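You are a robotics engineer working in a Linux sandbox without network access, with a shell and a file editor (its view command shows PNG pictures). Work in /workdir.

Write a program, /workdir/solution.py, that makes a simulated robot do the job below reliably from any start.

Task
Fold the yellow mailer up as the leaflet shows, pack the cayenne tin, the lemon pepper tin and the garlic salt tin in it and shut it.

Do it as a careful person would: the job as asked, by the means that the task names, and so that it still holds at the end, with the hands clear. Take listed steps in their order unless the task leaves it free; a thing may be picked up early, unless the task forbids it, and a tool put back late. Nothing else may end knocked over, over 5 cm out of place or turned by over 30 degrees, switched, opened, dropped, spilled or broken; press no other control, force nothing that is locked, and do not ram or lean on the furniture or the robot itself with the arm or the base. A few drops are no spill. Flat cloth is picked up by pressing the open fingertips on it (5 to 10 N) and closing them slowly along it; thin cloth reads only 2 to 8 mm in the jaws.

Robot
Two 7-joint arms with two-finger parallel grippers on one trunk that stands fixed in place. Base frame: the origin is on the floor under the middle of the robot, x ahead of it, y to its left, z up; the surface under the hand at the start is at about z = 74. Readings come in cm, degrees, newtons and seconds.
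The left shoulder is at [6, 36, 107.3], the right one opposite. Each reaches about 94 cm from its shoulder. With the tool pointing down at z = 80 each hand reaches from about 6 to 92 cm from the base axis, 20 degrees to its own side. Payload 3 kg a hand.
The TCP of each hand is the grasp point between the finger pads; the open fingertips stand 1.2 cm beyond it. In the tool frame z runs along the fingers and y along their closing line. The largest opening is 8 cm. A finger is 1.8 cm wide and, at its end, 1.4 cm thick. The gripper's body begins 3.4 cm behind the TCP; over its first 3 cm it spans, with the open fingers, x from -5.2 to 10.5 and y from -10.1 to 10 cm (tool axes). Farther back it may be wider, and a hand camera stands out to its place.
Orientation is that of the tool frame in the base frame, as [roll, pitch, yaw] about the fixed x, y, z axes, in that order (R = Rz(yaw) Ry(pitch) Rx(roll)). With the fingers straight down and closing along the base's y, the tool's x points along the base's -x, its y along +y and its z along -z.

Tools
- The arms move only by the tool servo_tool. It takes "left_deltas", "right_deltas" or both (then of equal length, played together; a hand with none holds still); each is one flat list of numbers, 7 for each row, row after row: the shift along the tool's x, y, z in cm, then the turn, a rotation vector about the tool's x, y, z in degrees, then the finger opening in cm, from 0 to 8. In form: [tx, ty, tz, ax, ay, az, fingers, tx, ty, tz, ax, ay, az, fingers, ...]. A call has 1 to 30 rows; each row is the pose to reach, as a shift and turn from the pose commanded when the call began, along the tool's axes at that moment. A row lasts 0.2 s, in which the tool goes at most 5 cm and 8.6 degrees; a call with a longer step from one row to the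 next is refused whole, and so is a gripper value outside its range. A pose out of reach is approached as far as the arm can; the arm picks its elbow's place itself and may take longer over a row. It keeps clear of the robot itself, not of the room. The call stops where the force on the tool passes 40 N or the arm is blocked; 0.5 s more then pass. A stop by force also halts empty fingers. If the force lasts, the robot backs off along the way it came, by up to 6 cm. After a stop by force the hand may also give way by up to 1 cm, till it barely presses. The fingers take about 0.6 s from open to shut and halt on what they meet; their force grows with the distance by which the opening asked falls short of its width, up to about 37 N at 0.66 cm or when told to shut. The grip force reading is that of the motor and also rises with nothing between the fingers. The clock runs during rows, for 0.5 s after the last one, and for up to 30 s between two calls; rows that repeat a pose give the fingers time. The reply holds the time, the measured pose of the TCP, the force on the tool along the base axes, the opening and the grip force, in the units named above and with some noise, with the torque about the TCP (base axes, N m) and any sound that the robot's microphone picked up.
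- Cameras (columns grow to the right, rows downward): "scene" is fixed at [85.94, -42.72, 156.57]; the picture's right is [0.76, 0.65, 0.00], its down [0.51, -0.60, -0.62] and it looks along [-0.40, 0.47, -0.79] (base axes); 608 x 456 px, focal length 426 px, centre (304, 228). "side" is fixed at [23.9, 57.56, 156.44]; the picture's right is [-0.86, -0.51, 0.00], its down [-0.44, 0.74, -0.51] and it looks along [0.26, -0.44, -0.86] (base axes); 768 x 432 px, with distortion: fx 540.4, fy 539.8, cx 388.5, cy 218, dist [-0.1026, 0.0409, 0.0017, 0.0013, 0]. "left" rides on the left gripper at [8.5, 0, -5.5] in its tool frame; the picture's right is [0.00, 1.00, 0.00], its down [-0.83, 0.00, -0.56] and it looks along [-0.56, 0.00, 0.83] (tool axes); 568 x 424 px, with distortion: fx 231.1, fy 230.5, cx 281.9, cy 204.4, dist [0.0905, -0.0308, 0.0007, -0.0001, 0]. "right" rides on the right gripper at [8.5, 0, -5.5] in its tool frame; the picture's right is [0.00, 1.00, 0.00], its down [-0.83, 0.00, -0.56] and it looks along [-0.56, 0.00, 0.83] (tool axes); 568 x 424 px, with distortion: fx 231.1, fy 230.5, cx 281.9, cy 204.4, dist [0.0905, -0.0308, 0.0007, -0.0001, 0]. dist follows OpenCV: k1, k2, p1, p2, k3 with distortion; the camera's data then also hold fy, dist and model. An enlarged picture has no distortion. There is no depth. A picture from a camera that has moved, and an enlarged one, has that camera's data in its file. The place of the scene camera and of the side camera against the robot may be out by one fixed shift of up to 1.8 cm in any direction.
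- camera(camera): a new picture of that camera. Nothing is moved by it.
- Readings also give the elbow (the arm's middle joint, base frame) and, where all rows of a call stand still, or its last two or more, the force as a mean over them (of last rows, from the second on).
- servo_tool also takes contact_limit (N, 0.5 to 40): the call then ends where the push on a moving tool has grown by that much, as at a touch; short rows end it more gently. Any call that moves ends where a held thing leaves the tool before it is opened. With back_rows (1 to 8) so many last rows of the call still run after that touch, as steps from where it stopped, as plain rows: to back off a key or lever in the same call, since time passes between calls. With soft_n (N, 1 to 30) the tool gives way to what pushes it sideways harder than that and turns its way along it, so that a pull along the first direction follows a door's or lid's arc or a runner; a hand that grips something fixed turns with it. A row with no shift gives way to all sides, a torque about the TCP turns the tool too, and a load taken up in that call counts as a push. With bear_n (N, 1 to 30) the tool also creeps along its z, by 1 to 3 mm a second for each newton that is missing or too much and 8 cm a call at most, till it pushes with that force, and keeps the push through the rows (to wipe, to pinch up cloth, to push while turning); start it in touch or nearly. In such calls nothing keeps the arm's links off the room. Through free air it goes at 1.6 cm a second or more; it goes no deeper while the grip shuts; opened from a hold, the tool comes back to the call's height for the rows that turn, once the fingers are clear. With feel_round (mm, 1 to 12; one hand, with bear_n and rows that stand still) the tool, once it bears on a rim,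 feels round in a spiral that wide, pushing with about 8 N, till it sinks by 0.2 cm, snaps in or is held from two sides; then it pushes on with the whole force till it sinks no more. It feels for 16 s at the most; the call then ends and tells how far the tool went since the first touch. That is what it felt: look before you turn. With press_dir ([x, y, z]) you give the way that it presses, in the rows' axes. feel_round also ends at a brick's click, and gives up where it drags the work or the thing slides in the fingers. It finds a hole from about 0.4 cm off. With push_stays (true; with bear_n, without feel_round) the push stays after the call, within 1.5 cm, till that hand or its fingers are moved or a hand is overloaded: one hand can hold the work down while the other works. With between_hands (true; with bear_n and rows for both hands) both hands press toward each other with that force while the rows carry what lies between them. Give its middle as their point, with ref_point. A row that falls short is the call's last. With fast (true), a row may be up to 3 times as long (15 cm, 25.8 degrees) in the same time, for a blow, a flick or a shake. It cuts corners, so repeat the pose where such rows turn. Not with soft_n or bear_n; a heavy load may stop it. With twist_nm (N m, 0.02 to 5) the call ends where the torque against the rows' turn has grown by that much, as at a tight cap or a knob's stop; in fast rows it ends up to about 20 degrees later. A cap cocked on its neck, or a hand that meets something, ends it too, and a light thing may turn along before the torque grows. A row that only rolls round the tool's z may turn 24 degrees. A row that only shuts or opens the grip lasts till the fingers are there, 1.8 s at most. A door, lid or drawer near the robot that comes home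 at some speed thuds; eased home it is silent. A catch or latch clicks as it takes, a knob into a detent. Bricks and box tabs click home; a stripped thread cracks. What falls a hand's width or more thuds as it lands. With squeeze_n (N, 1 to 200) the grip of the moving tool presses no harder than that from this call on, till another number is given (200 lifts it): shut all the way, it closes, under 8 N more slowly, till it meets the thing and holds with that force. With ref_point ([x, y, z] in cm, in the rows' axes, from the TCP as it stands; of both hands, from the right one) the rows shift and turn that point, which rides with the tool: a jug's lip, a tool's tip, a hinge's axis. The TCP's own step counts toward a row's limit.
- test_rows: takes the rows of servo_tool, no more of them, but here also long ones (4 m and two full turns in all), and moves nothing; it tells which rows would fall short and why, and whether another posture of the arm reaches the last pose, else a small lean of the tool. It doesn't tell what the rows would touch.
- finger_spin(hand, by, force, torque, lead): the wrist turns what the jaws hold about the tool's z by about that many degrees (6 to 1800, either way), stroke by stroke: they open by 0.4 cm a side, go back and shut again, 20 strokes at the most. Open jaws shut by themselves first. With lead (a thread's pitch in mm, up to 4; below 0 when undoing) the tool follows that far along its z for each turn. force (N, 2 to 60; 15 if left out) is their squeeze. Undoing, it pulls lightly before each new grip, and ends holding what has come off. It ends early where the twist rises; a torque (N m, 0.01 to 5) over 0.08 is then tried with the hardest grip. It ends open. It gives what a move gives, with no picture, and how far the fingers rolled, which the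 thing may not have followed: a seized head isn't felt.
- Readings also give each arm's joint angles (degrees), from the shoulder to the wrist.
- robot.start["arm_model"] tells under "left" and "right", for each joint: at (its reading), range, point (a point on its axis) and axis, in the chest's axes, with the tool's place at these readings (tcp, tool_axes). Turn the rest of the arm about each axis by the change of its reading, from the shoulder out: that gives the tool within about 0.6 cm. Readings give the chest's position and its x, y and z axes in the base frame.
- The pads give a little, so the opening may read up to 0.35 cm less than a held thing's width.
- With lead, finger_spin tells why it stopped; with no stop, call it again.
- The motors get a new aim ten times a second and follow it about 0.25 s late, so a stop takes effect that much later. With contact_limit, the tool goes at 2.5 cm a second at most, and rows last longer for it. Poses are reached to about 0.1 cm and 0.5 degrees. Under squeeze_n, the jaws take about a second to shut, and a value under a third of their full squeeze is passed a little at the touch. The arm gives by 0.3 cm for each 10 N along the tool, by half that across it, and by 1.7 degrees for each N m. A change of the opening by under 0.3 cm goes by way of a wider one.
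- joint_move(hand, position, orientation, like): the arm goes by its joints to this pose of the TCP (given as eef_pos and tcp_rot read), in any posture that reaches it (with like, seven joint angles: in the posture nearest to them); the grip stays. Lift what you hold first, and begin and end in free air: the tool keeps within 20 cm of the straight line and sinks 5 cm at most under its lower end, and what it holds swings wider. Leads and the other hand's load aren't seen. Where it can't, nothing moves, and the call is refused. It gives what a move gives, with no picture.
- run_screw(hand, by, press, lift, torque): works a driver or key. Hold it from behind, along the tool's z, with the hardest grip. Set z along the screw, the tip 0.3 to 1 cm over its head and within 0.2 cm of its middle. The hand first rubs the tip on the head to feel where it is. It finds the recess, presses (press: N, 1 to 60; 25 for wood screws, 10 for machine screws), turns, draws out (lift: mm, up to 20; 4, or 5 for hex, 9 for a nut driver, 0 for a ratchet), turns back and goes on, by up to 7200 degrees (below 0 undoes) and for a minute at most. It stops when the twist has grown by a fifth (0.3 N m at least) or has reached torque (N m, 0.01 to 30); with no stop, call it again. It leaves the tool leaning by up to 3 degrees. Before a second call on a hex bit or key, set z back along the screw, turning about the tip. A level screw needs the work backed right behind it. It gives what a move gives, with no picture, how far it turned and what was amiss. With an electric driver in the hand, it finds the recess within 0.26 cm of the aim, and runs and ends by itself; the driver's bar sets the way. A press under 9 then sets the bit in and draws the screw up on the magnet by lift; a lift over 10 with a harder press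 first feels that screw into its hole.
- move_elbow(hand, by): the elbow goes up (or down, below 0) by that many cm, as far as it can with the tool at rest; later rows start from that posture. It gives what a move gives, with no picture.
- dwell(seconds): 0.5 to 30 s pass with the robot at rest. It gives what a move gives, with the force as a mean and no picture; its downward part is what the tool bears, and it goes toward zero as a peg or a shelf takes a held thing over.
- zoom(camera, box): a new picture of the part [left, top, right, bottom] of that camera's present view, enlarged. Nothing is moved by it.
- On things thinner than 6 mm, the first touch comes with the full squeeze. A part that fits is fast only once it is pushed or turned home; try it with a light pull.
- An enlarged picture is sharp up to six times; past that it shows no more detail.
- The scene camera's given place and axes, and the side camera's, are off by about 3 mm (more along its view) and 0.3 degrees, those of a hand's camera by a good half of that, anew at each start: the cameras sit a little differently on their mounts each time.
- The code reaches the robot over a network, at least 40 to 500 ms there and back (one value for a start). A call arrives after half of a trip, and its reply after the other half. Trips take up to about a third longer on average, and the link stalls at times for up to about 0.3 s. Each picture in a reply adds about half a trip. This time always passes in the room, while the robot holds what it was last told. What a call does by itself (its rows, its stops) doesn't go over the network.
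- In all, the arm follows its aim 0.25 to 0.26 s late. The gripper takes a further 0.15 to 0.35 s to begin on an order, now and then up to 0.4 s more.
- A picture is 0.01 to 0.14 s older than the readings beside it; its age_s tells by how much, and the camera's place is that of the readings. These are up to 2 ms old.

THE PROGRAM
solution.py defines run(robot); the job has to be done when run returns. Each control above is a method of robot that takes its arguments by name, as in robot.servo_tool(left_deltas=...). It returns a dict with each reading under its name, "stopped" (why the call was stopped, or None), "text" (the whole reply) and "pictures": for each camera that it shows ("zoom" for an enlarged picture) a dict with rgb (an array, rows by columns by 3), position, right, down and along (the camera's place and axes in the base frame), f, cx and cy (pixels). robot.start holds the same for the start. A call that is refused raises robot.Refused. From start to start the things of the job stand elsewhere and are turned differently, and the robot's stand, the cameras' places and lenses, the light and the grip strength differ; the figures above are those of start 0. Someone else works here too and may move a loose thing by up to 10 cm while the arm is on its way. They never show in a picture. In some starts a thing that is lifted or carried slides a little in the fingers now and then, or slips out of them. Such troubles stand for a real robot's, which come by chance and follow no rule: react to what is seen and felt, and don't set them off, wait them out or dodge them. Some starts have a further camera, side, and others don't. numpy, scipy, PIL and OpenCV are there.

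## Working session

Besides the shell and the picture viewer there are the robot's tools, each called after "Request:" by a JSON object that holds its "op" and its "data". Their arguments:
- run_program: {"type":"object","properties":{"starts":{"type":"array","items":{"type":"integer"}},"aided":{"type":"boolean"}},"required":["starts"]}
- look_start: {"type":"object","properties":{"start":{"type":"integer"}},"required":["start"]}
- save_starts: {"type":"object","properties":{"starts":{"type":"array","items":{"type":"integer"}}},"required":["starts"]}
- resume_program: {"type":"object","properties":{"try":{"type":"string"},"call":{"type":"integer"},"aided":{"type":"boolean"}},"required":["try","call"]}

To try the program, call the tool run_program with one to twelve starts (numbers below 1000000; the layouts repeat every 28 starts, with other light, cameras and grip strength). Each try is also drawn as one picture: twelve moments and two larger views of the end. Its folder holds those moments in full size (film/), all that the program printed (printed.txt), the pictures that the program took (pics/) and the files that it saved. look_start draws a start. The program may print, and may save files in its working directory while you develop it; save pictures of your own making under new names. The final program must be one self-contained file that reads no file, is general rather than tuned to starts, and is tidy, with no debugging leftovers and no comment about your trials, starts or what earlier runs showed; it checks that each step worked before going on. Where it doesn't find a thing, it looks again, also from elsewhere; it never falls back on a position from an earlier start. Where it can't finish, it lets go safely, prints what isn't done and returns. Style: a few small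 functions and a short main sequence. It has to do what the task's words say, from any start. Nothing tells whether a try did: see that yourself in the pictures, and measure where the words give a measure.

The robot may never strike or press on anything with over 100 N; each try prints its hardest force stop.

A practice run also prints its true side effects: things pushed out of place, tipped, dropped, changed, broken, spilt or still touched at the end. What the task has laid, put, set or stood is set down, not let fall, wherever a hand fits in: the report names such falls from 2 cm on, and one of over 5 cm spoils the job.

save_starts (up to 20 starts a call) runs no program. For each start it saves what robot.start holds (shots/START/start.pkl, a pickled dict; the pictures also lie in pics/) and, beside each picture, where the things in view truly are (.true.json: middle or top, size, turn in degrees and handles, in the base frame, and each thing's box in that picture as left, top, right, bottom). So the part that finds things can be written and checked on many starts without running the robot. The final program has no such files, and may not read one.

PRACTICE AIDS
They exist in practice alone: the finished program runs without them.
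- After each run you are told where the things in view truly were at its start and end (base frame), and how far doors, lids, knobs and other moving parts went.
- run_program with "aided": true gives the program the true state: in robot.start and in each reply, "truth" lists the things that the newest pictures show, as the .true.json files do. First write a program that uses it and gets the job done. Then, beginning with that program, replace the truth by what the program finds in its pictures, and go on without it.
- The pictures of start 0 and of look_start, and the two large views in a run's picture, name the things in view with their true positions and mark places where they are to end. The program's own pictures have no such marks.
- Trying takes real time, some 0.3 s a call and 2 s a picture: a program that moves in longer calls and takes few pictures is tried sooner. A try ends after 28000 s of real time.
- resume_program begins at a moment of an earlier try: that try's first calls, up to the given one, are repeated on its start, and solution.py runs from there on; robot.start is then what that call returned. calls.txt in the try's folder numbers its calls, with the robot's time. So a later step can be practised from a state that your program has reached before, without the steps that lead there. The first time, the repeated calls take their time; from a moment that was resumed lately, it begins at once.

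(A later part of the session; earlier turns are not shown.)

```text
truly, at the start (base frame, cm): yellow mailer middle [47.9, 16.0, 74.2], turned -79.0 degrees; cayenne tin middle [47.6, -27.7, 75.6], turned 11.0 degrees; yellow mailer inside top [48.3, 16.1, 74.3], turned -79.0 degrees; lemon pepper tin middle [46.5, -19.2, 75.7], turned 6.0 degrees; garlic salt tin middle [45.3, -10.8, 75.7], turned 12.0 degrees; yellow mailer back wall middle [55.9, 17.5, 74.2], turned to -0.0 degrees (shut 90.0, open 0.0); yellow mailer front wall middle [40.0, 14.4, 74.2], turned to 0.0 degrees (shut 90.0, open 0.0); yellow mailer right outer wall middle [50.4, 3.4, 74.2], turned to 0.0 degrees (shut 90.0, open 0.0); yellow mailer left outer wall middle [45.5, 28.5, 74.2], turned to -0.0 degrees (shut 90.0, open 0.0); yellow mailer right back ear middle [58.0, 6.0, 74.2], turned to -0.0 degrees (shut 90.0, open 0.0); yellow mailer left back ear middle [53.5, 29.0, 74.2], turned to 0.0 degrees (shut 90.0, open 0.0); yellow mailer lid middle [63.7, 19.1, 74.2], turned to -0.0 degrees (shut 90.0, open 0.0); yellow mailer right front ear middle [42.4, 2.9, 74.2], turned to -0.0 degrees (shut 90.0, open 0.0); yellow mailer left front ear middle [37.9, 26.0, 74.2], turned to -0.0 degrees (shut 90.0, open 0.0); yellow mailer right wall top middle [51.0, 0.2, 74.2], turned to -0.0 degrees (shut 90.0, open 0.0); yellow mailer left wall top middle [44.9, 31.8, 74.2], turned to -0.0 degrees (shut 90.0, open 0.0)
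truly, at the end (base frame, cm): yellow mailer middle [50.0, 21.1, 74.1], turned -90.0 degrees; cayenne tin middle [50.4, 15.9, 75.1], turned 0.0 degrees; lemon pepper tin middle [50.5, 26.5, 75.1], turned 0.0 degrees; garlic salt tin middle [50.5, 21.2, 75.1], turned -1.0 degrees; yellow mailer right wall top middle [50.0, 11.6, 80.0], turned to 93.6 degrees (shut 90.0, open 0.0); yellow mailer left wall top middle [50.0, 30.7, 80.1], turned to 86.4 degrees (shut 90.0, open 0.0); yellow mailer right front ear middle [46.8, 11.6, 77.2], turned to 89.4 degrees (shut 90.0, open 0.0); yellow mailer right outer wall middle [50.0, 11.3, 77.1], turned to 89.6 degrees (shut 90.0, open 0.0); yellow mailer left front ear middle [46.8, 30.6, 77.2], turned to 89.4 degrees (shut 90.0, open 0.0); yellow mailer right lid wing middle [50.1, 12.6, 77.7], turned to 93.5 degrees (shut 90.0, open 0.0); yellow mailer right inner wall middle [50.0, 12.0, 77.1], turned to 85.7 degrees (shut 90.0, open 0.0); yellow mailer left outer wall middle [50.0, 31.0, 77.1], turned to 89.5 degrees (shut 90.0, open 0.0); yellow mailer right back ear middle [52.8, 11.6, 76.9], turned to 89.5 degrees (shut 90.0, open 0.0); yellow mailer left inner wall middle [50.0, 30.3, 77.2], turned to 92.9 degrees (shut 90.0, open 0.0); yellow mailer left lid wing middle [50.1, 29.7, 77.7], turned to 92.3 degrees (shut 90.0, open 0.0); yellow mailer left back ear middle [52.8, 30.6, 76.9], turned to 89.5 degrees (shut 90.0, open 0.0)
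truly, parts that move: yellow mailer back wall turns from 90 (shut) to 0 (open) degrees: -0 at the start, -0 to 143.5 on the way, 91.3 at the end; yellow mailer front wall turns from 90 (shut) to 0 (open) degrees: 0 at the start, 0 to 95.3 on the way, 84.7 at the end; yellow mailer right outer wall turns from 90 (shut) to 0 (open) degrees: 0 at the start, 0 to 90.6 on the way, 89.6 at the end; yellow mailer left outer wall turns from 90 (shut) to 0 (open) degrees: -0 at the start, -0 to 90.4 on the way, 89.5 at the end; yellow mailer right back ear turns from 90 (shut) to 0 (open) degrees: -0 at the start, -19.9 to 141.6 on the way, 89.5 at the end; yellow mailer left back ear turns from 90 (shut) to 0 (open) degrees: 0 at the start, -19.9 to 143 on the way, 89.5 at the end; yellow mailer lid turns from 90 (shut) to 0 (open) degrees: -0 at the start, -56.6 to 91.4 on the way, 91.3 at the end; yellow mailer right front ear turns from 90 (shut) to 0 (open) degrees: -0 at the start, -0 to 170.1 on the way, 89.4 at the end
The mailer is folded, packed and shut.

start 206: the program ran to its end; ended at 737 s after 327 calls; force stops 0; side effects: none; picture: runs/125_start206/film.png
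truly, at the start (base frame, cm): yellow mailer middle [48.5, 20.6, 74.1], turned -105.0 degrees; cayenne tin middle [71.1, -7.5, 75.6], turned 161.0 degrees; yellow mailer inside top [48.9, 20.5, 74.3], turned -105.0 degrees; lemon pepper tin middle [67.9, -15.4, 75.6], turned 156.0 degrees; garlic salt tin middle [64.6, -23.2, 75.6], turned 162.0 degrees; yellow mailer back wall middle [56.3, 18.5, 74.1], turned to -0.0 degrees (shut 90.0, open 0.0); yellow mailer front wall middle [40.7, 22.6, 74.1], turned to 0.0 degrees (shut 90.0, open 0.0); yellow mailer right outer wall middle [45.2, 8.2, 74.1], turned to -0.0 degrees (shut 90.0, open 0.0); yellow mailer left outer wall middle [51.8, 33.0, 74.1], turned to -0.0 degrees (shut 90.0, open 0.0); yellow mailer right back ear middle [53.2, 7.2, 74.1], turned to 0.0 degrees (shut 90.0, open 0.0); yellow mailer right front ear middle [37.8, 11.2, 74.1], turned to -0.0 degrees (shut 90.0, open 0.0); yellow mailer left back ear middle [59.2, 29.9, 74.1], turned to 0.0 degrees (shut 90.0, open 0.0); small teal board middle [67.9, -15.4, 74.4], turned 158.0 degrees; yellow mailer left front ear middle [43.8, 34.0, 74.1], turned to -0.0 degrees (shut 90.0, open 0.0); yellow mailer right wall top middle [44.4, 5.0, 74.1], turned to -0.0 degrees (shut 90.0, open 0.0); yellow mailer lid middle [64.0, 16.5, 74.1], turned to -0.0 degrees (shut 90.0, open 0.0)
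truly, at the end (base frame, cm): yellow mailer middle [49.9, 21.8, 74.1], turned -90.0 degrees; cayenne tin middle [50.6, 16.4, 75.1], turned -180.0 degrees; yellow mailer inside top [50.3, 21.8, 74.3], turned -90.0 degrees; lemon pepper tin middle [50.3, 27.0, 75.1], turned -179.0 degrees; garlic salt tin middle [50.4, 21.8, 75.1], turned 180.0 degrees; yellow mailer right wall top middle [49.9, 12.2, 80.0], turned to 91.2 degrees (shut 90.0, open 0.0); yellow mailer left wall top middle [49.8, 31.3, 80.1], turned to 86.5 degrees (shut 90.0, open 0.0); yellow mailer right front ear middle [46.7, 12.2, 77.2], turned to 89.4 degrees (shut 90.0, open 0.0); yellow mailer right outer wall middle [49.9, 11.9, 77.1], turned to 89.5 degrees (shut 90.0, open 0.0); yellow mailer left front ear middle [46.6, 31.3, 77.2], turned to 89.4 degrees (shut 90.0, open 0.0); yellow mailer right lid wing middle [50.0, 13.2, 77.7], turned to 93.9 degrees (shut 90.0, open 0.0); yellow mailer right inner wall middle [49.9, 12.6, 77.2], turned to 88.1 degrees (shut 90.0, open 0.0); yellow mailer left outer wall middle [49.8, 31.6, 77.1], turned to 89.5 degrees (shut 90.0, open 0.0); yellow mailer right back ear middle [52.8, 12.3, 76.9], turned to 89.4 degrees (shut 90.0, open 0.0); yellow mailer left inner wall middle [49.8, 30.9, 77.2], turned to 92.8 degrees (shut 90.0, open 0.0); yellow mailer left lid wing middle [49.9, 30.4, 77.7], turned to 91.4 degrees (shut 90.0, open 0.0)
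truly, parts that move: yellow mailer back wall turns from 90 (shut) to 0 (open) degrees: -0 at the start, -0 to 145 on the way, 91.3 at the end; yellow mailer front wall turns from 90 (shut) to 0 (open) degrees: 0 at the start, 0 to 95.5 on the way, 84 at the end; yellow mailer right outer wall turns from 90 (shut) to 0 (open) degrees: -0 at the start, -0 to 90.5 on the way, 89.5 at the end; yellow mailer left outer wall turns from 90 (shut) to 0 (open) degrees: -0 at the start, -0 to 90.2 on the way, 89.5 at the end; yellow mailer right back ear turns from 90 (shut) to 0 (open) degrees: 0 at the start, -23.8 to 140.9 on the way, 89.4 at the end; yellow mailer right front ear turns from 90 (shut) to 0 (open) degrees: -0 at the start, -0 to 172 on the way, 89.4 at the end; yellow mailer left back ear turns from 90 (shut) to 0 (open) degrees: 0 at the start, -23.8 to 144.3 on the way, 89.5 at the end; yellow mailer left front ear turns from 90 (shut) to 0 (open) degrees: -0 at the start, -0 to 170.1 on the way, 89.4 at the end
The mailer is folded, packed and shut.

start 210: the program ran to its end; ended at 494 s after 198 calls; force stops 0; side effects: none; picture: runs/125_start210/film.png
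truly, at the start (base frame, cm): yellow mailer middle [52.2, 21.9, 74.1], turned -23.0 degrees; cayenne tin middle [47.2, -18.7, 75.6], turned -105.0 degrees; yellow mailer inside top [52.4, 22.3, 74.3], turned -23.0 degrees; lemon pepper tin middle [55.3, -21.3, 75.6], turned -110.0 degrees; garlic salt tin middle [63.4, -24.0, 75.6], turned -104.0 degrees; yellow mailer back wall middle [55.3, 29.4, 74.1], turned to -0.0 degrees (shut 90.0, open 0.0); yellow mailer left outer wall middle [40.4, 26.9, 74.1], turned to -0.0 degrees (shut 90.0, open 0.0); yellow mailer left back ear middle [44.4, 33.8, 74.1], turned to 0.0 degrees (shut 90.0, open 0.0); yellow mailer front wall middle [49.1, 14.5, 74.1], turned to 0.0 degrees (shut 90.0, open 0.0); yellow mailer left wall top middle [37.4, 28.1, 74.1], turned to -0.0 degrees (shut 90.0, open 0.0); yellow mailer left front ear middle [38.3, 19.1, 74.1], turned to -0.0 degrees (shut 90.0, open 0.0); yellow mailer left inner wall middle [34.4, 29.4, 74.1], turned to -0.0 degrees (shut 90.0, open 0.0); small teal board middle [55.3, -21.3, 74.4], turned -108.0 degrees; yellow mailer lid middle [58.4, 36.7, 74.1], turned to -0.0 degrees (shut 90.0, open 0.0); yellow mailer left lid wing middle [48.4, 40.9, 74.1], turned to 0.0 degrees (shut 90.0, open 0.0); yellow mailer right outer wall middle [64.0, 17.0, 74.1], turned to -0.0 degrees (shut 90.0, open 0.0)
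truly, at the end (base frame, cm): yellow mailer middle [50.2, 22.1, 74.1], turned -90.0 degrees; cayenne tin middle [47.2, -18.7, 75.6], turned -105.0 degrees; yellow mailer inside top [50.6, 22.1, 74.3], turned -90.0 degrees; lemon pepper tin middle [55.3, -21.3, 75.6], turned -110.0 degrees; garlic salt tin middle [63.4, -24.0, 75.6], turned -104.0 degrees; yellow mailer right wall top middle [50.2, 12.6, 80.1], turned to 87.0 degrees (shut 90.0, open 0.0); yellow mailer tuck flap middle [62.4, 22.1, 90.4], turned to 36.4 degrees (shut 90.0, open 0.0); yellow mailer right lid wing middle [57.6, 13.5, 85.3], turned to 93.2 degrees (shut 90.0, open 0.0); yellow mailer right front ear middle [47.1, 12.6, 77.1], turned to 89.4 degrees (shut 90.0, open 0.0); yellow mailer right inner wall middle [50.2, 13.0, 77.2], turned to 92.2 degrees (shut 90.0, open 0.0); yellow mailer right outer wall middle [50.2, 12.2, 77.1], turned to 89.5 degrees (shut 90.0, open 0.0); yellow mailer right back ear middle [53.5, 12.6, 77.2], turned to 89.4 degrees (shut 90.0, open 0.0); yellow mailer front wall middle [44.9, 22.1, 77.1], turned to 86.4 degrees (shut 90.0, open 0.0); yellow mailer lid middle [59.2, 22.1, 83.9], turned to -31.8 degrees (shut 90.0, open 0.0); yellow mailer left lid wing middle [57.6, 30.6, 85.3], turned to 94.8 degrees (shut 90.0, open 0.0); yellow mailer back wall middle [55.7, 22.1, 77.1], turned to 83.0 degrees (shut 90.0, open 0.0)
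truly, parts that move: yellow mailer back wall turns from 90 (shut) to 0 (open) degrees: -0 at the start, -0 to 143.3 on the way, 83 at the end; yellow mailer left outer wall turns from 90 (shut) to 0 (open) degrees: -0 at the start, -0 to 90 on the way, 89.5 at the end; yellow mailer left back ear turns from 90 (shut) to 0 (open) degrees: 0 at the start, -19.1 to 141 on the way, 89.4 at the end; yellow mailer front wall turns from 90 (shut) to 0 (open) degrees: 0 at the start, 0 to 95.7 on the way, 86.4 at the end; yellow mailer left wall top turns from 90 (shut) to 0 (open) degrees: -0 at the start, -0 to 84.2 on the way, 82.6 at the end; yellow mailer left front ear turns from 90 (shut) to 0 (open) degrees: -0 at the start, -0 to 165.7 on the way, 89.4 at the end; yellow mailer left inner wall turns from 90 (shut) to 0 (open) degrees: -0 at the start, -0 to 110.5 on the way, 96.6 at the end; yellow mailer lid turns from 90 (shut) to 0 (open) degrees: -0 at the start, -56.1 to 26.6 on the way, -31.8 at the end
Stopped: a move was stopped: stopped in row 13 (left hand): the arm was blocked (arm near the other arm); the commanded pose is now the measured one. Not done: fold the mailer, pack the cayenne tin, pack the lemon pepper tin, pack the garlic salt tin, shut the lid.

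start 214: the program ran to its end; ended at 708 s after 403 calls; force stops 0; side effects: none; picture: runs/125_start214/film.png
truly, at the start (base frame, cm): yellow mailer middle [54.1, 3.0, 74.2], turned -62.0 degrees; cayenne tin middle [51.1, -36.7, 75.7], turned -3.0 degrees; yellow mailer inside top [54.4, 3.2, 74.3], turned -62.0 degrees; lemon pepper tin middle [52.0, -28.3, 75.7], turned -8.0 degrees; garlic salt tin middle [52.9, -19.8, 75.7], turned -2.0 degrees; yellow mailer left front ear middle [41.5, 9.6, 74.2], turned to 0.0 degrees (shut 90.0, open 0.0); yellow mailer front wall middle [46.9, -0.8, 74.2], turned to 0.0 degrees (shut 90.0, open 0.0); small teal board middle [52.0, -28.3, 74.4], turned -6.0 degrees; yellow mailer left outer wall middle [48.1, 14.3, 74.2], turned to -0.0 degrees (shut 90.0, open 0.0); yellow mailer left wall top middle [46.5, 17.2, 74.2], turned to -0.0 degrees (shut 90.0, open 0.0); yellow mailer left inner wall middle [45.0, 20.0, 74.2], turned to -0.0 degrees (shut 90.0, open 0.0); yellow mailer right front ear middle [52.6, -11.1, 74.2], turned to -0.0 degrees (shut 90.0, open 0.0); yellow mailer left back ear middle [55.6, 17.1, 74.2], turned to -0.0 degrees (shut 90.0, open 0.0); yellow mailer back wall middle [61.2, 6.8, 74.2], turned to -0.0 degrees (shut 90.0, open 0.0); yellow mailer right outer wall middle [60.1, -8.3, 74.2], turned to -0.0 degrees (shut 90.0, open 0.0); yellow mailer right wall top middle [61.6, -11.2, 74.2], turned to -0.0 degrees (shut 90.0, open 0.0)
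truly, at the end (base frame, cm): yellow mailer middle [49.9, 21.7, 74.1], turned -89.0 degrees; cayenne tin middle [50.5, 16.3, 75.1], turned 1.0 degrees; yellow mailer inside top [50.3, 21.7, 74.3], turned -89.0 degrees; lemon pepper tin middle [50.3, 27.0, 75.1], turned 1.0 degrees; garlic salt tin middle [50.7, 21.7, 75.1], turned 2.0 degrees; yellow mailer right wall top middle [50.0, 12.2, 80.1], turned to 90.1 degrees (shut 90.0, open 0.0); yellow mailer left wall top middle [49.8, 31.3, 80.1], turned to 83.4 degrees (shut 90.0, open 0.0); yellow mailer right front ear middle [46.7, 12.2, 77.2], turned to 89.5 degrees (shut 90.0, open 0.0); yellow mailer left front ear middle [46.5, 31.2, 77.2], turned to 89.4 degrees (shut 90.0, open 0.0); yellow mailer right outer wall middle [50.0, 11.9, 77.1], turned to 89.5 degrees (shut 90.0, open 0.0); yellow mailer right lid wing middle [50.0, 13.1, 77.8], turned to 92.2 degrees (shut 90.0, open 0.0); yellow mailer left outer wall middle [49.8, 31.6, 77.1], turned to 89.6 degrees (shut 90.0, open 0.0); yellow mailer right inner wall middle [50.0, 12.6, 77.2], turned to 89.2 degrees (shut 90.0, open 0.0); yellow mailer left lid wing middle [49.8, 30.3, 77.8], turned to 92.4 degrees (shut 90.0, open 0.0); yellow mailer left inner wall middle [49.8, 30.9, 77.3], turned to 95.9 degrees (shut 90.0, open 0.0); yellow mailer right back ear middle [52.8, 12.2, 76.9], turned to 89.4 degrees (shut 90.0, open 0.0)
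truly, parts that move: yellow mailer left front ear turns from 90 (shut) to 0 (open) degrees: 0 at the start, 0 to 172 on the way, 89.4 at the end; yellow mailer front wall turns from 90 (shut) to 0 (open) degrees: 0 at the start, 0 to 97 on the way, 83.7 at the end; yellow mailer left outer wall turns from 90 (shut) to 0 (open) degrees: -0 at the start, -0.2 to 90.5 on the way, 89.6 at the end; yellow mailer left wall top turns from 90 (shut) to 0 (open) degrees: -0 at the start, -0.1 to 90 on the way, 83.4 at the end; yellow mailer left inner wall turns from 90 (shut) to 0 (open) degrees: -0 at the start, -0 to 111.6 on the way, 95.9 at the end; yellow mailer right front ear turns from 90 (shut) to 0 (open) degrees: -0 at the start, -0 to 172 on the way, 89.5 at the end; yellow mailer left back ear turns from 90 (shut) to 0 (open) degrees: -0 at the start, -23.5 to 142.8 on the way, 89.5 at the end; yellow mailer back wall turns from 90 (shut) to 0 (open) degrees: -0 at the start, -0 to 144.8 on the way, 91.3 at the end
The mailer is folded, packed and shut.
```

```bash
cd /workdir && tail -45 runs/125_start210/calls.txt | cut -c1-170 && ls runs/125_start210/pics | grep png | tail -8 | tr '\n' ' ' && sed -n 215,390p src/5_fold.py
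```

```text
154 391.9 s servo_tool
155 393.0 s servo_tool
156 396.0 s servo_tool
157 397.8 s servo_tool
158 403.6 s servo_tool
159 404.7 s servo_tool
160 407.1 s servo_tool
161 409.6 s servo_tool
162 411.7 s servo_tool
163 413.8 s servo_tool
164 415.8 s servo_tool
165 421.2 s servo_tool
166 423.6 s servo_tool
167 427.2 s servo_tool
168 429.3 s servo_tool
169 430.6 s servo_tool
170 430.9 s camera
171 432.8 s servo_tool
172 434.9 s servo_tool
173 436.9 s servo_tool
174 438.6 s servo_tool
175 441.1 s servo_tool
176 443.2 s servo_tool
177 444.9 s servo_tool
178 447.4 s servo_tool
179 449.9 s servo_tool
180 451.8 s servo_tool
181 454.3 s servo_tool
182 455.7 s servo_tool
183 456.1 s camera
184 459.3 s servo_tool
185 464.6 s servo_tool
186 466.7 s servo_tool
187 470.4 s servo_tool
188 472.7 s servo_tool
189 473.1 s camera
190 474.5 s servo_tool
191 476.8 s servo_tool
192 478.3 s servo_tool
193 481.0 s servo_tool
194 484.9 s servo_tool
195 487.2 s servo_tool
196 489.3 s servo_tool
197 491.6 s servo_tool
198 493.7 s servo_tool
080_right.png 103_left.png 124_left.png 163_right.png 182_right.png 209_right.png 224_left.png 230_left.png 

def stand_back_wall(arm):
    """Press on the folded back ear's slanted corner, which draws the back wall upright."""
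    def over(wall):
        return BACK_CREASE + vec(10.2 * arm.side, -0.9, 0) + 4.75 * ray(Y, wall) + 3.55 * ray(Y, wall + 90)

    arm.go(to((17 * arm.side, 1, 8)), to(over(68) + 1.2 * Z, hand(-90), 0))
    arm.go(*[to(over(wall)) for wall in (76, 82, 89)], step=0.3, hold=2)
    arm.shift(vec(0, -0.7, 2), step=1)


def raise_side(arm):
    """Tip the mailer so that a finger gets under this side wall, push it up, and see that it rose."""
    rig, outward = arm.rig, arm.side * X
    holder, crease = rig.arms[-arm.side], vec(9.82 * arm.side, -2, 0.14)
    tip, axes = holder.aimed

    def tipped(angle):
        roll = turned(Y, -arm.side * angle)
        return to(roll @ (tip + 14.3 * outward) - 14.3 * outward + 0.2 * Z, roll @ axes)

    arm.go(to(vec(0, -2.5, 8) + 27 * outward, hand(heading(outward), 32), 0))
    rig.move({holder: [tipped(13)], arm: [to(vec(0, -2, 5.2) + 26 * outward)]}, turn=3)
    arm.shift(-5 * outward, step=1)
    rig.move({holder: [tipped(0)], arm: [prop(crease, outward, 36, 12.25, 35, 2)]}, turn=2)
    holder.press(9)
    arm.go(prop(crease, outward, 45, 12.2, 48, 2.2),
           *[poke(crease, outward, angle, 11, 45) for angle in (45, 55, 68)], step=1)
    return arm.view().at(placed(rig.pose, on_side(arm.side, grid((14.5, 17), (-4, 4), 0.3)))).mean() < 0.3


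def roll_hem(arm):
    """Open the fingers astride the raised wall, and roll its inner half over the ears."""
    outward = arm.side * X

    def astride(point, normal, lean, opening, share=1):
        axes = tilted(hand(heading(outward) - 90 * share * arm.side), heading(outward), lean)
        across = ray(outward, -lean)
        offset = (opening / 2 + 0.7 + 0.7 * np.clip(4 * across @ normal, -1, 1)) * across
        return to(point + (offset if opening else corner(axes, normal)), axes, opening)

    def on_inner(angle):
        normal = ray(outward, angle)
        return (vec(0, -1, 6.06) + 9.82 * outward + 0.68 * ray(outward, 90 + angle / 2)
                + 4.1 * ray(outward, 90 + angle) + 0.14 * normal), normal

    def pinched(angle):
        point, normal = on_inner(angle)
        lean = 0.28 * (180 - angle)
        return astride(point, normal, lean, (10 - point @ outward) / cos(lean))

    normal = ray(outward, -20)
    point = vec(0, -1, 0.14) + 9.82 * outward + 10.8 * ray(outward, 70) + 0.14 * normal
    arm.go(*[astride(point, normal, lean, 0, share) for share, lean in ((0.33, 40), (0.66, 35), (1, 30))])
    arm.go(*[astride(point, normal, 30, opening) for opening in (1.5, 3, 4.5, 6)], step=0.4)
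    arm.go(*[astride(*on_inner(angle), lean, opening) for angle, lean, opening in (
        (-10, 30, 6), (0, 30, 6), (20, 30, 6), (40, 30, 6), (60, 30, 5.6), (75, 28, 5.6), (90, 25, 5.6))], step=1)
    arm.go(*[pinched(angle) for angle in (105, 120, 135, 148)], step=0.4)


def over_hem(arm, u, z, opening=None):
    return to((u * arm.side, -1, z), hand(-90), opening)


def sink_hem(arm):
    """Bear on the rolled wall with the palm, and work the fingers till it has sunk over the ears."""
    arm.go(over_hem(arm, 8.45, 2.3, 3.1), step=0.3, hold=2)
    arm.go(to(), hold=10, bear_n=25)
    for _ in range(9):
        if arm.tip[2] < 1.62:
            break
        arm.go(*[to(opening=opening) for opening in 4 * (4.5, 4.5, 4.5, 3.1, 3.1, 3.1)], bear_n=25)
    arm.go(over_hem(arm, 8.5, 2.2, 3.1))
    arm.resync(1, loaded=True)


def latch_hem(arm):
    """Pinch the rolled wall and press its tab into the slot; start over if it jams or does not click."""
    clicks = arm.rig.clicks
    for _ in range(6):
        with suppress(Failed):
            sink_hem(arm)
            arm.go(over_hem(arm, 9.1, 2.25, 1.9), over_hem(arm, 9.5, 2.35, 0), step=0.2, hold=4, squeeze_n=200)
            arm.go(to(), hold=3, squeeze_n=10)
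            arm.go(to(), hold=24, bear_n=25)
            arm.go(over_hem(arm, 9.5, 2.1))
        latched = arm.width < 1.2 and arm.rig.clicks > clicks
        arm.grip(2.5, squeeze_n=200)
        if latched:
            arm.go(over_hem(arm, 9.5, 9), step=1)
            return
    raise Failed(f'the {arm.name} inner wall did not latch')


def fold_side(arm, model):
    for _ in range(3):
        fold_ears(arm)
        if arm.side == LEFT:
            stand_back_wall(arm)
        if raise_side(arm):
            roll_hem(arm)
            latch_hem(arm)
            return
        arm.back_out(6)
        perch(arm)
        look(arm, model)
    raise Failed(f'the {arm.name} side wall would not rise')


# ---------------------------------------------------------------- the lid's flaps

def on_lid(back, u, along, off):
    """A point `along` the open lid and `off` its inside, with the lid `back` from upright."""
    return BACK_CREASE + 5.91 * ray(Y, 84) + u * X + along * ray(Y, 90 - back) + off * ray(Y, 180 - back)


def fold_wing(arm, back, pushed):
    """Sweep the wing over onto the lid, press it there till the lid leans far back, and see that it stays up."""
    def at(u, along, off, back=back):
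        return to(on_lid(back, u * arm.side, along, off), hand(-90 + 70 * arm.side, 40), 0)

    flat = [[on_lid(back, u * arm.side, along, 0) for u in (11, 12, 13) for along in (3.5, 4.5, 5.5)]]
    for _ in range(3):
        arm.go(at(19, 5, 2), at(17.5, 4.2, -2), at(14.2, 4.2, -2))
        arm.go(at(13.5, 4.2, 1), at(12.3, 4.3, 3.5), at(10, 4.5, 5), at(7.5, 4.5, 4.4), at(6, 4.5, 2.2),
               at(5.5, 4.5, 1.3), step=0.8)
        arm.go(at(5.5, 4.5, 1.3, pushed), step=0.4, hold=2)
        arm.go(at(6, 4.5, 2.6, pushed - 6), at(7.5, 4.5, 4.4, 50), at(12, 5, 5, 45), at(17, 6, 5), step=1.2)
        arm.go(to((15 * arm.side, 6, 21), hand(-90 + 55 * arm.side)))
        if arm.view().at(placed(arm.rig.pose, flat)).mean() < 0.3:
            return
    raise Failed(f'the {arm.name} wing would not fold')


def fold_tuck(arm):
    def at(back, tuck):
        return to(on_lid(back, 4.5 * arm.side, 9.96 + 2.4 * cos(tuck), 2.4 * sin(tuck)),
                  tilted(hand(90 - 90 * arm.side), 90, back - tuck))

    arm.go(to((16 * arm.side, 8, 24)))
    for back in (42, 32, 52):
        if pinch(arm, to(at(back, 0)[0], at(back, 25)[1]), 7, approach=5):
            arm.go(at(50, 45), at(58, 70), at(62, 95), step=0.8, turn=5, hold=3)
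            arm.go(at(54, 72), at(45, 55), turn=5)
            arm.grip(4)
            arm.back_out(6)
            return
        let_go(arm)
    raise Failed('the tuck flap could not be taken hold of')


def fetch_box(rig, goal):
    """Take the box by its right wall and bring it there."""
    take_hold(rig.right, hem_grip(RIGHT), BOX)
    bring(rig.right, goal, hem_grip(RIGHT), BOX)


def fold_mailer(rig, site):
    left, right = rig.left, rig.right
    fold_back_wall(rig, site)
    fold_front_wall(rig)
    bring(right, site.lid_away(2), wall_grip(RIGHT), BOTH_UP)
    fold_side(left, BOTH_UP)
    left.go(to((-14, -5, 12)))
    take_hold(left, wall_grip(LEFT), ONE_HEM)
    bring(left, site.lid_away(7), wall_grip(LEFT), ONE_HEM)
    fold_side(right, ONE_HEM)
    fold_wing(right, 37, 60.5)
    perch(right)
    fetch_box(rig, site.lid_away(0))
    fold_wing(left, 42, 57.5)
    fold_tuck(left)
    let_go(right)
```

View /workdir/runs/125_start210/film.png

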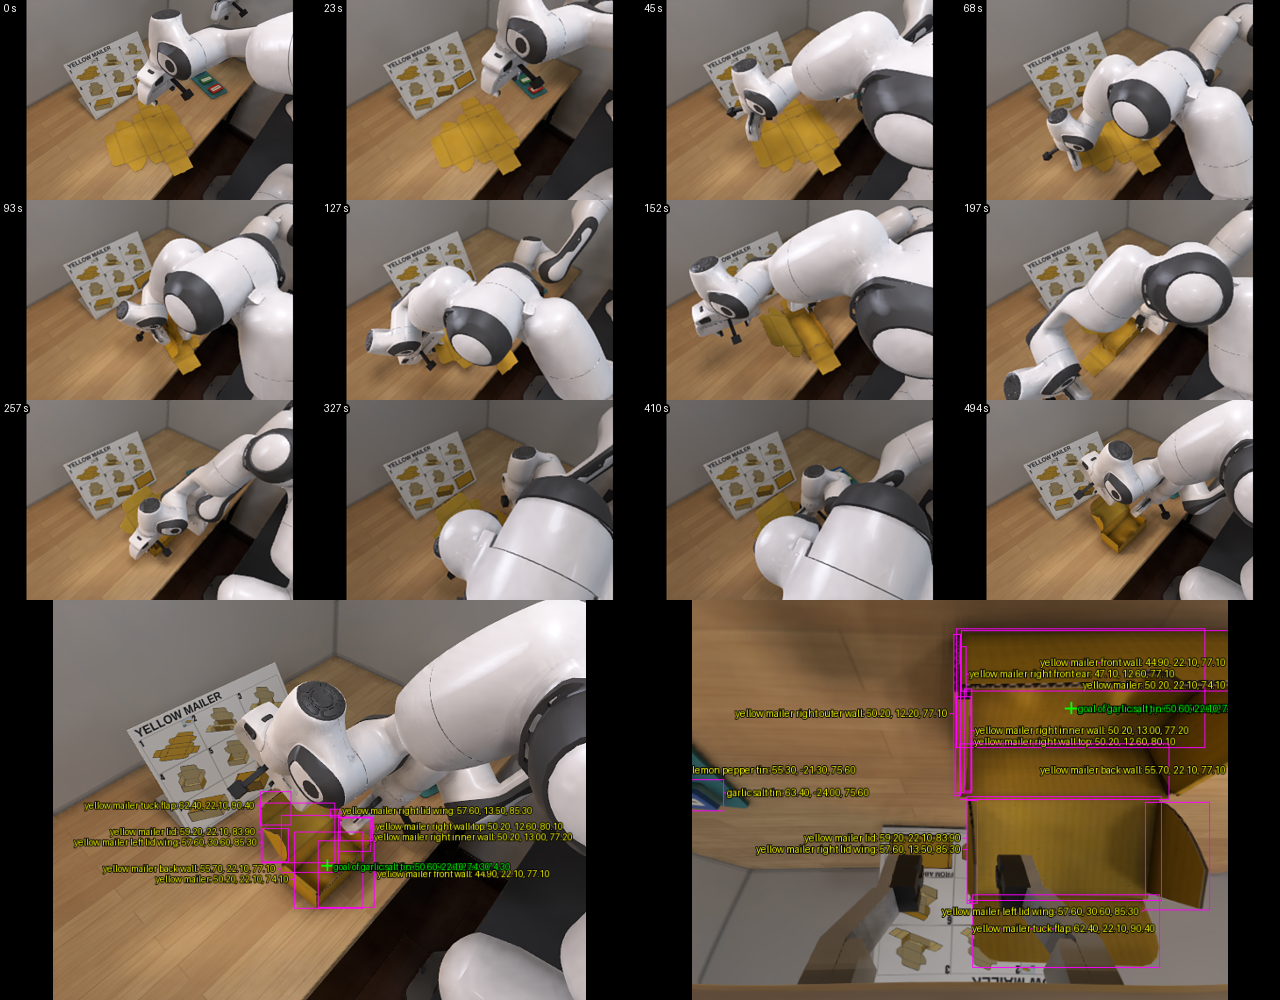

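```bash
cd /workdir && sed -n 1,100p src/5_fold.py; cat dev.py; cat full3.txt; grep -n "fold_tuck" runs/11[1-6]*/log.txt | head -12 | cut -c1-330; ls *.py
```

```text
# ---------------------------------------------------------------- holding the mailer

def wall_grip(side, rock=0, lean=90, wall=None):
    """The grip on the front wall, with the mailer rocked back on its back crease by `rock`."""
    crease = BACK_CREASE + 10.3 * ray(-Y, rock) + 6.5 * side * X
    return to(crease + 3.7 * ray(-Y, lean if wall is None else wall),
              tilted(hand(90 - 90 * side, 24), -90, 90 - lean))


def hem_grip(side):
    return to(vec(9.48 * side, -2, 3.8), hand(-90, 25))


def perch(arm):
    """Wait beside the mailer, with a view of its front and of this side."""
    arm.go(to((15 * arm.side, -8, 17), hand(-90 + 55 * arm.side), 8))


def pinch(arm, grip, opening, approach=7):
    """Come in along the fingers and shut them; tell whether there is card between them."""
    tip, axes, _ = grip
    arm.go(to(tip - approach * axes[:, 2], axes, opening))
    return arm.go(to(tip), step=2) and 0.12 < arm.grip(0) < 1.4


def let_go(arm):
    arm.go(to(arm.aimed[0] + 0.05 * Z, opening=3), hold=3)
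    arm.back_out(7)


def take_hold(arm, grip, model):
    """Take the mailer in this grip and press it to the table; the other hand lets go of it."""
    other = arm.rig.arms[-arm.side]
    for _ in range(3):
        if pinch(arm, grip, 3.5):
            if other.push:
                let_go(other)
                perch(other)
            arm.press(8)
            return
        let_go(arm)
        perch(arm)
        look(arm, model)
    raise Failed('the mailer could not be taken hold of')


def carry(holder, goal):
    """Slide the held mailer over the table to the pose `goal`."""
    rig = holder.rig
    tip, axes = holder.aimed
    change = vec(*(goal - rig.pose)[:2], wrap(goal[2] - rig.pose[2]))
    poses = [rig.pose + share * change for share in np.linspace(0, 1, 3 + int(abs(change[2]) / 6))]
    holder.go(*[to(placed(pose, tip) + (0.1 - TABLE) * Z, turned(Z, pose[2]) @ axes) for pose in poses],
              frame=ROOM, step=2)
    rig.pose = goal
    holder.press(8)


def bring(holder, goal, grip, model):
    """Carry the mailer to `goal` and see that it is there, still held as it should be."""
    other = holder.rig.arms[-holder.side]
    for _ in range(4):
        carry(holder, goal)
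        perch(other)
        look(other, model)
        if holder.width < 0.12 or np.linalg.norm(holder.tip - grip[0]) > 1.2:
            let_go(holder)
            look(other, model)
            take_hold(holder, grip, model)
        if apart(holder.rig.pose, goal) < 2:
            return
    raise Failed('the mailer would not come along')


# ---------------------------------------------------------------- back and front walls

def poke(crease, outward, angle, radius, lean):
    """The fingertips against the outside of a panel that stands at this angle."""
    normal, axes = ray(outward, angle - 90), hand(heading(outward), lean)
    return to(crease + radius * ray(outward, angle) + 0.14 * normal + corner(axes, normal), axes)


def prop(crease, outward, angle, radius, lean, depth):
    """The fingers' side under a panel's free edge, with their tips `depth` past that edge."""
    axes = hand(heading(outward), lean)
    edge = crease + radius * ray(outward, angle) + 0.14 * ray(outward, angle - 90)
    return to(edge + 0.9 * axes[:, 0] + depth * axes[:, 2], axes)


def pin_blank(rig):
    """Press the blank's floor down with the right hand; tell whether it lay where it was seen."""
    rig.move({rig.left: [to((0, 27.8, 12), hand(90), 4)], rig.right: [to((-1, -2, 12), hand(-93, 24), 6)]})
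    if look(rig.left, BLANK) > 1:
        return False
    rig.right.go(to((-1, -2, 1.3)))
    rig.right.press(13)
    return look(rig.left, BLANK) < 1


def curl_lid(arm):

# ======== dev
import sys, pickle, traceback
np.set_printoptions(suppress=True,precision=2,linewidth=200)
say=print; LOG=open('log.txt','w'); JL=open('joints.txt','w')
def print(*a): say(*a,file=LOG,flush=True)
def jlog(rig,tag):
    r=rig.reply; f=lambda v:' '.join('%4d'%round(x) for x in v)
    say('%3d %-16s L'%(N(rig),tag[:16]),f(r['left_joint angles']),' R',f(r['right_joint angles']),' E',f(r['right_elbow']),file=JL,flush=True)
SHOWN={}; VERB=set(); LAST={}; CALL0=[0]
def truth_pose(r):
    th={t['name'].replace('yellow mailer','').strip():t for t in r.get('truth') or []}
    if '' not in th: return None
    loc={'front wall':(0,-5.15),'back wall':(0,5.15),'left outer wall':(-9.82,0),'right outer wall':(9.82,0)}
    a=[(0,0)];q=[th['']['centre'][:2]]
    for n,p in loc.items():
        if n in th: a.append(p); q.append(th[n]['pivot'][:2])
    for s,sg in (('left',-1),('right',1)):
        if s+' wall top' in th and s+' outer wall' in th and abs(th[s+' outer wall']['now'])<3: a.append((15.74*sg,0)); q.append(th[s+' wall top']['pivot'][:2])
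    if len(a)<2: return vec(*q[0],th['']['yaw'])
    a=np.array(a,float)@[1,1j]; q=np.array(q)@[1,1j]; e=np.sum((q-q.mean())*np.conj(a-a.mean())); e/=abs(e); o=q.mean()-e*a.mean()
    return vec(o.real,o.imag,np.degrees(np.angle(e)))
def angles(r,tol=2.5):
    o=[]
    for t in r.get('truth') or []:
        if 'now' in t:
            k=''.join(w[0] for w in t['name'].split()[2:])+('' if 'wing' not in t['name'] else 'g')
            if abs(SHOWN.get(k,0)-t['now'])>tol: o.append('%s=%d'%(k,round(t['now']))); SHOWN[k]=t['now']
        elif t['name']=='yellow mailer' and t['tilt']>2: o.append('tilt%d'%t['tilt'])
    return ' '.join(sorted(o))
def where():
    st=[f for f in traceback.extract_stack() if f.filename==__file__ or 'solution' in f.filename]
    st=[f for f in st if f.name not in ('where','_view','_move','move','go','play','_play','shift','grip','back_out','press','run','job','_look','look','<lambda>','w','attempt','<listcomp>')]
    return (st[-1].name,st[-1].lineno) if st else ('job',0)
def N(rig): return rig.robot._n-1+CALL0[0]
def state(rig,arms):
    o=[]
    for a in arms:
        d=a.tip-a.aimed[0]
        o.append(a.name[0].upper()+str(np.round(a.tip,2))+(f' d{d}' if np.abs(d).max()>0.25 else '')+(f' F{np.round(a.force,1)}' if np.abs(a.force).max()>2 else '')+(f' g{a.width}' if abs(a.width-a.aim[2])>0.1 else ''))
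    t=truth_pose(rig.reply)
    if t is not None and apart(t,LAST.get('t',t*0))>0.35: LAST['t']=t; o.append('M%s'%np.round(t,1))
    return ' '.join(o)+' '+angles(rig.reply)
play0=Rig.play
def _play(rig,rows,wary,options):
    r=play0(rig,rows,wary,options); w=where()
    extra=[l[:170] for l in rig.reply['text'].split('\n') if not l.startswith(('left_','right_','chest','time','stops so','hardest press')) and 'joints allow' not in l and l.strip()]
    jlog(rig,w[0]); LAST['elb']=min(LAST.get('elb',(0,)),(rig.reply['right_elbow'][1],w[0]))
    if rig.reply['right_elbow'][1]<-39: extra.append('ELB%s %s'%(np.round(rig.reply['right_elbow']),np.round(rig.reply['right_joint angles']).astype(int)))
    if extra or w[0] in VERB or 'all' in VERB: print(f'[{N(rig)}] {w[0]}:{w[1]}',state(rig,rows),*extra,*([np.round(a.read('joint angles')).astype(int) for a in rows] if r[0] and 'reach' in r[0] else []))
    return r
Rig.play=_play
view0=Arm.view
def _view(arm,colour='yellow'):
    rb=arm.rig.robot
    class Spy:
        def camera(s,**k): LAST['r']=rb.camera(**k); return LAST['r']
    arm.rig.robot=Spy(); v=view0(arm,colour); arm.rig.robot=rb; r=LAST['r']
    if r.get('truth') is not None:
        pickle.dump(dict(picture=v.picture,fix=arm.fix,truth=r['truth'],tp=truth_pose(r),guess=arm.rig.pose,where=where(),hidden=v.hidden,colour=colour,tip=arm.measured()),open('v%03d_%s.pkl'%(N(arm.rig),where()[0]),'wb'))
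    return v
Arm.view=_view
def err(pose,r=None):
    t=truth_pose(r or LAST['r'])
    if t is None or pose is None: return pose
    return np.r_[seen_from(t,placed(pose,(0,0,0)))[:2],wrap(pose[2]-t[2])]
look0=look; CHEAT=[False]
def _look(arm,model,*a,**k):
    w=where(); rig=arm.rig; before=rig.pose
    if CHEAT[0]:
        v=arm.view(); p=locate(v,model,rig.pose); t=truth_pose(LAST['r'])
        if t is None: t=rig.pose
        print(f'[{N(rig)}] {w[0]} look{arm.name[0]} (cheat) err',err(p),round(refine(v,model,t)[1]),angles(LAST['r'])); rig.pose=t; return apart(t,before)
    m=look0(arm,model,*a,**k); print(f'[{N(rig)}] {w[0]} look{arm.name[0]} moved {m:.2f} err',err(rig.pose),angles(LAST['r'])); return m
look=_look
def traced(name):
    f=globals()[name]
    def w(*a,**k):
        rig=a[0] if isinstance(a[0],Rig) else a[0].rig
        try: r=f(*a,**k)
        except Failed as e: print(f'[{N(rig)}] {name} FAILED {e}',angles(rig.reply)); raise
        print(f"[{N(rig)}] {name} t={rig.reply['time']:.0f}",'' if r is None else r if np.size(r)<9 else 'seat',angles(rig.reply),tins(rig) if 'tin' in name else ''); return r
    globals()[name]=w
def snap(rig,cam='scene',at=(0,3,3),half=22):
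    c=rig.robot.camera(camera=cam)['pictures'][cam]; P=placed(rig.pose,at); x,y=View(c,np.zeros(6),'red').pixels(P); w=half*c['f']/((P-c['position'])@c['along']); H,W=c['rgb'].shape[:2]; w=min(w,W/2); h=w*H/W
    x=np.clip(x,w,W-w); y=np.clip(y,h,H-h); rig.robot.zoom(camera=cam,box=[int(x-w),int(y-h),int(x+w),int(y+h)])
def dev_run(robot,job):
    if 'left_eef_pos' not in robot.start: robot.start=dict(robot.dwell(seconds=0.5),truth=robot.start.get('truth'))
    rig=Rig(robot)
    try: job(rig)
    except (Failed,robot.Refused) as e: print('HALT',e); say('HALT',N(rig),e); snap(rig)
    say('elbow',LAST.get('elb'),'raised',LAST.get('ne'))
for n in 'slide_blank calibrate curl_lid open_gap crease_back fold_front_wall take_hold fold_ears stand_back_wall raise_side roll_hem latch_hem fold_wing fold_tuck set_aside spot_tin pick_tin stow_tin in_box hold_down swing_lid tuck_in is_shut'.split(): traced(n)
def mksite(rig):
    s=Site(rig); print('site edge',s.edge,'far %.1f side %.1f'%(s.far,s.side),'A',s.lid_left,'B',s.lid_away(0),'err',err(rig.pose,rig.reply)); return s

def tins(rig):
    o=[]; tp=truth_pose(rig.reply); tp=rig.pose if tp is None else tp
    for t in rig.reply.get('truth') or []:
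        if t['name'].endswith(' tin') and np.abs(vec(*t['centre'])-LAST.get(t['name'],0)).max()>0.25:
            LAST[t['name']]=vec(*t['centre']); o.append('%s%s/%d/%d'%(t['name'][0],seen_from(tp,t['centre']).round(1),wrap(t['yaw']-tp[2]),t['tilt']))
    return ' '.join(o)
me0=Arm.mind_elbow
def _me(a):
    r=a.rig.reply; me0(a)
    if r is not a.rig.reply: LAST['ne']=LAST.get('ne',0)+1; jlog(a.rig,'RAISE')
Arm.mind_elbow=_me
def resumed(rig,call,fixL=None,fixR=None,edge=34,far=78,side=22):
    CALL0[0]=call; t=truth_pose(rig.robot.start)
    if t is None: t=truth_pose(rig.robot.camera(camera='scene'))
    rig.pose=t
    if fixL is not None: rig.left.fix=vec(*fixL); rig.right.fix=vec(*fixR)
    s=Site.__new__(Site); s.edge,s.far,s.side=edge,far,side; return s
seat0=seat_of
def seat_of(arm,colour):
    r=seat0(arm,colour); w=where()[0]; t=[t for t in LAST['r'].get('truth') or [] if t['name'][0]=={'red':'c','green':'l','blue':'g'}[colour] and t['name'].endswith(' tin')]
    tip,axes=arm.measured(); rel=np.round((vec(*t[0]['centre'])-tip)@axes,2) if t else None
    import inspect; w=inspect.stack()[1].function
    print(f'[{N(arm.rig)}] SEAT',w,colour,rel,t[0]['tilt'] if t else '','' if w=='pick_tin' else 'diff %.2f'%np.abs(r-LAST['seat']).mean()); LAST['seat']=r; return r
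def job(rig):
    VERB.update(['latch_hem','lower_tin'])
    site=mksite(rig); fold_mailer(rig,site)
    for n,t in enumerate(TINS,1): pack_tin(rig,site,n,*t)
    shut_lid(rig,site); snap(rig); say('DONE',rig.reply['time'])
def run(robot): dev_run(robot,job)
runs/111_start164/log.txt:43:[210] fold_tuck t=469  tf=47 
runs/116_start159/log.txt:35:[215] fold_tuck t=470  tf=47 
runs/116_start164/log.txt:34:[208] fold_tuck t=440  bw=84 fw=85 tf=47 
runs/116_start174/log.txt:36:[200] fold_tuck t=457  tf=48 
c.py
clear.py
dev.py
e1.py
e2.py
ed.py
final_v1.py
final_v2.py
final_v3.py
final_v4.py
final_v5.py
final_v6.py
fitgap.py
fk.py
geo.py
gp.py
held.py
lay.py
lib0.py
lib0_old.py
lt.py
mont.py
ortho.py
rs.py
solution.py
summ.py
sv.py
t1.py
t2.py
t3.py
t4.py
t5.py
tab.py
tcov.py
tplan.py
tslide.py
tt.py
tv.py
tv2.py
tv3.py
```

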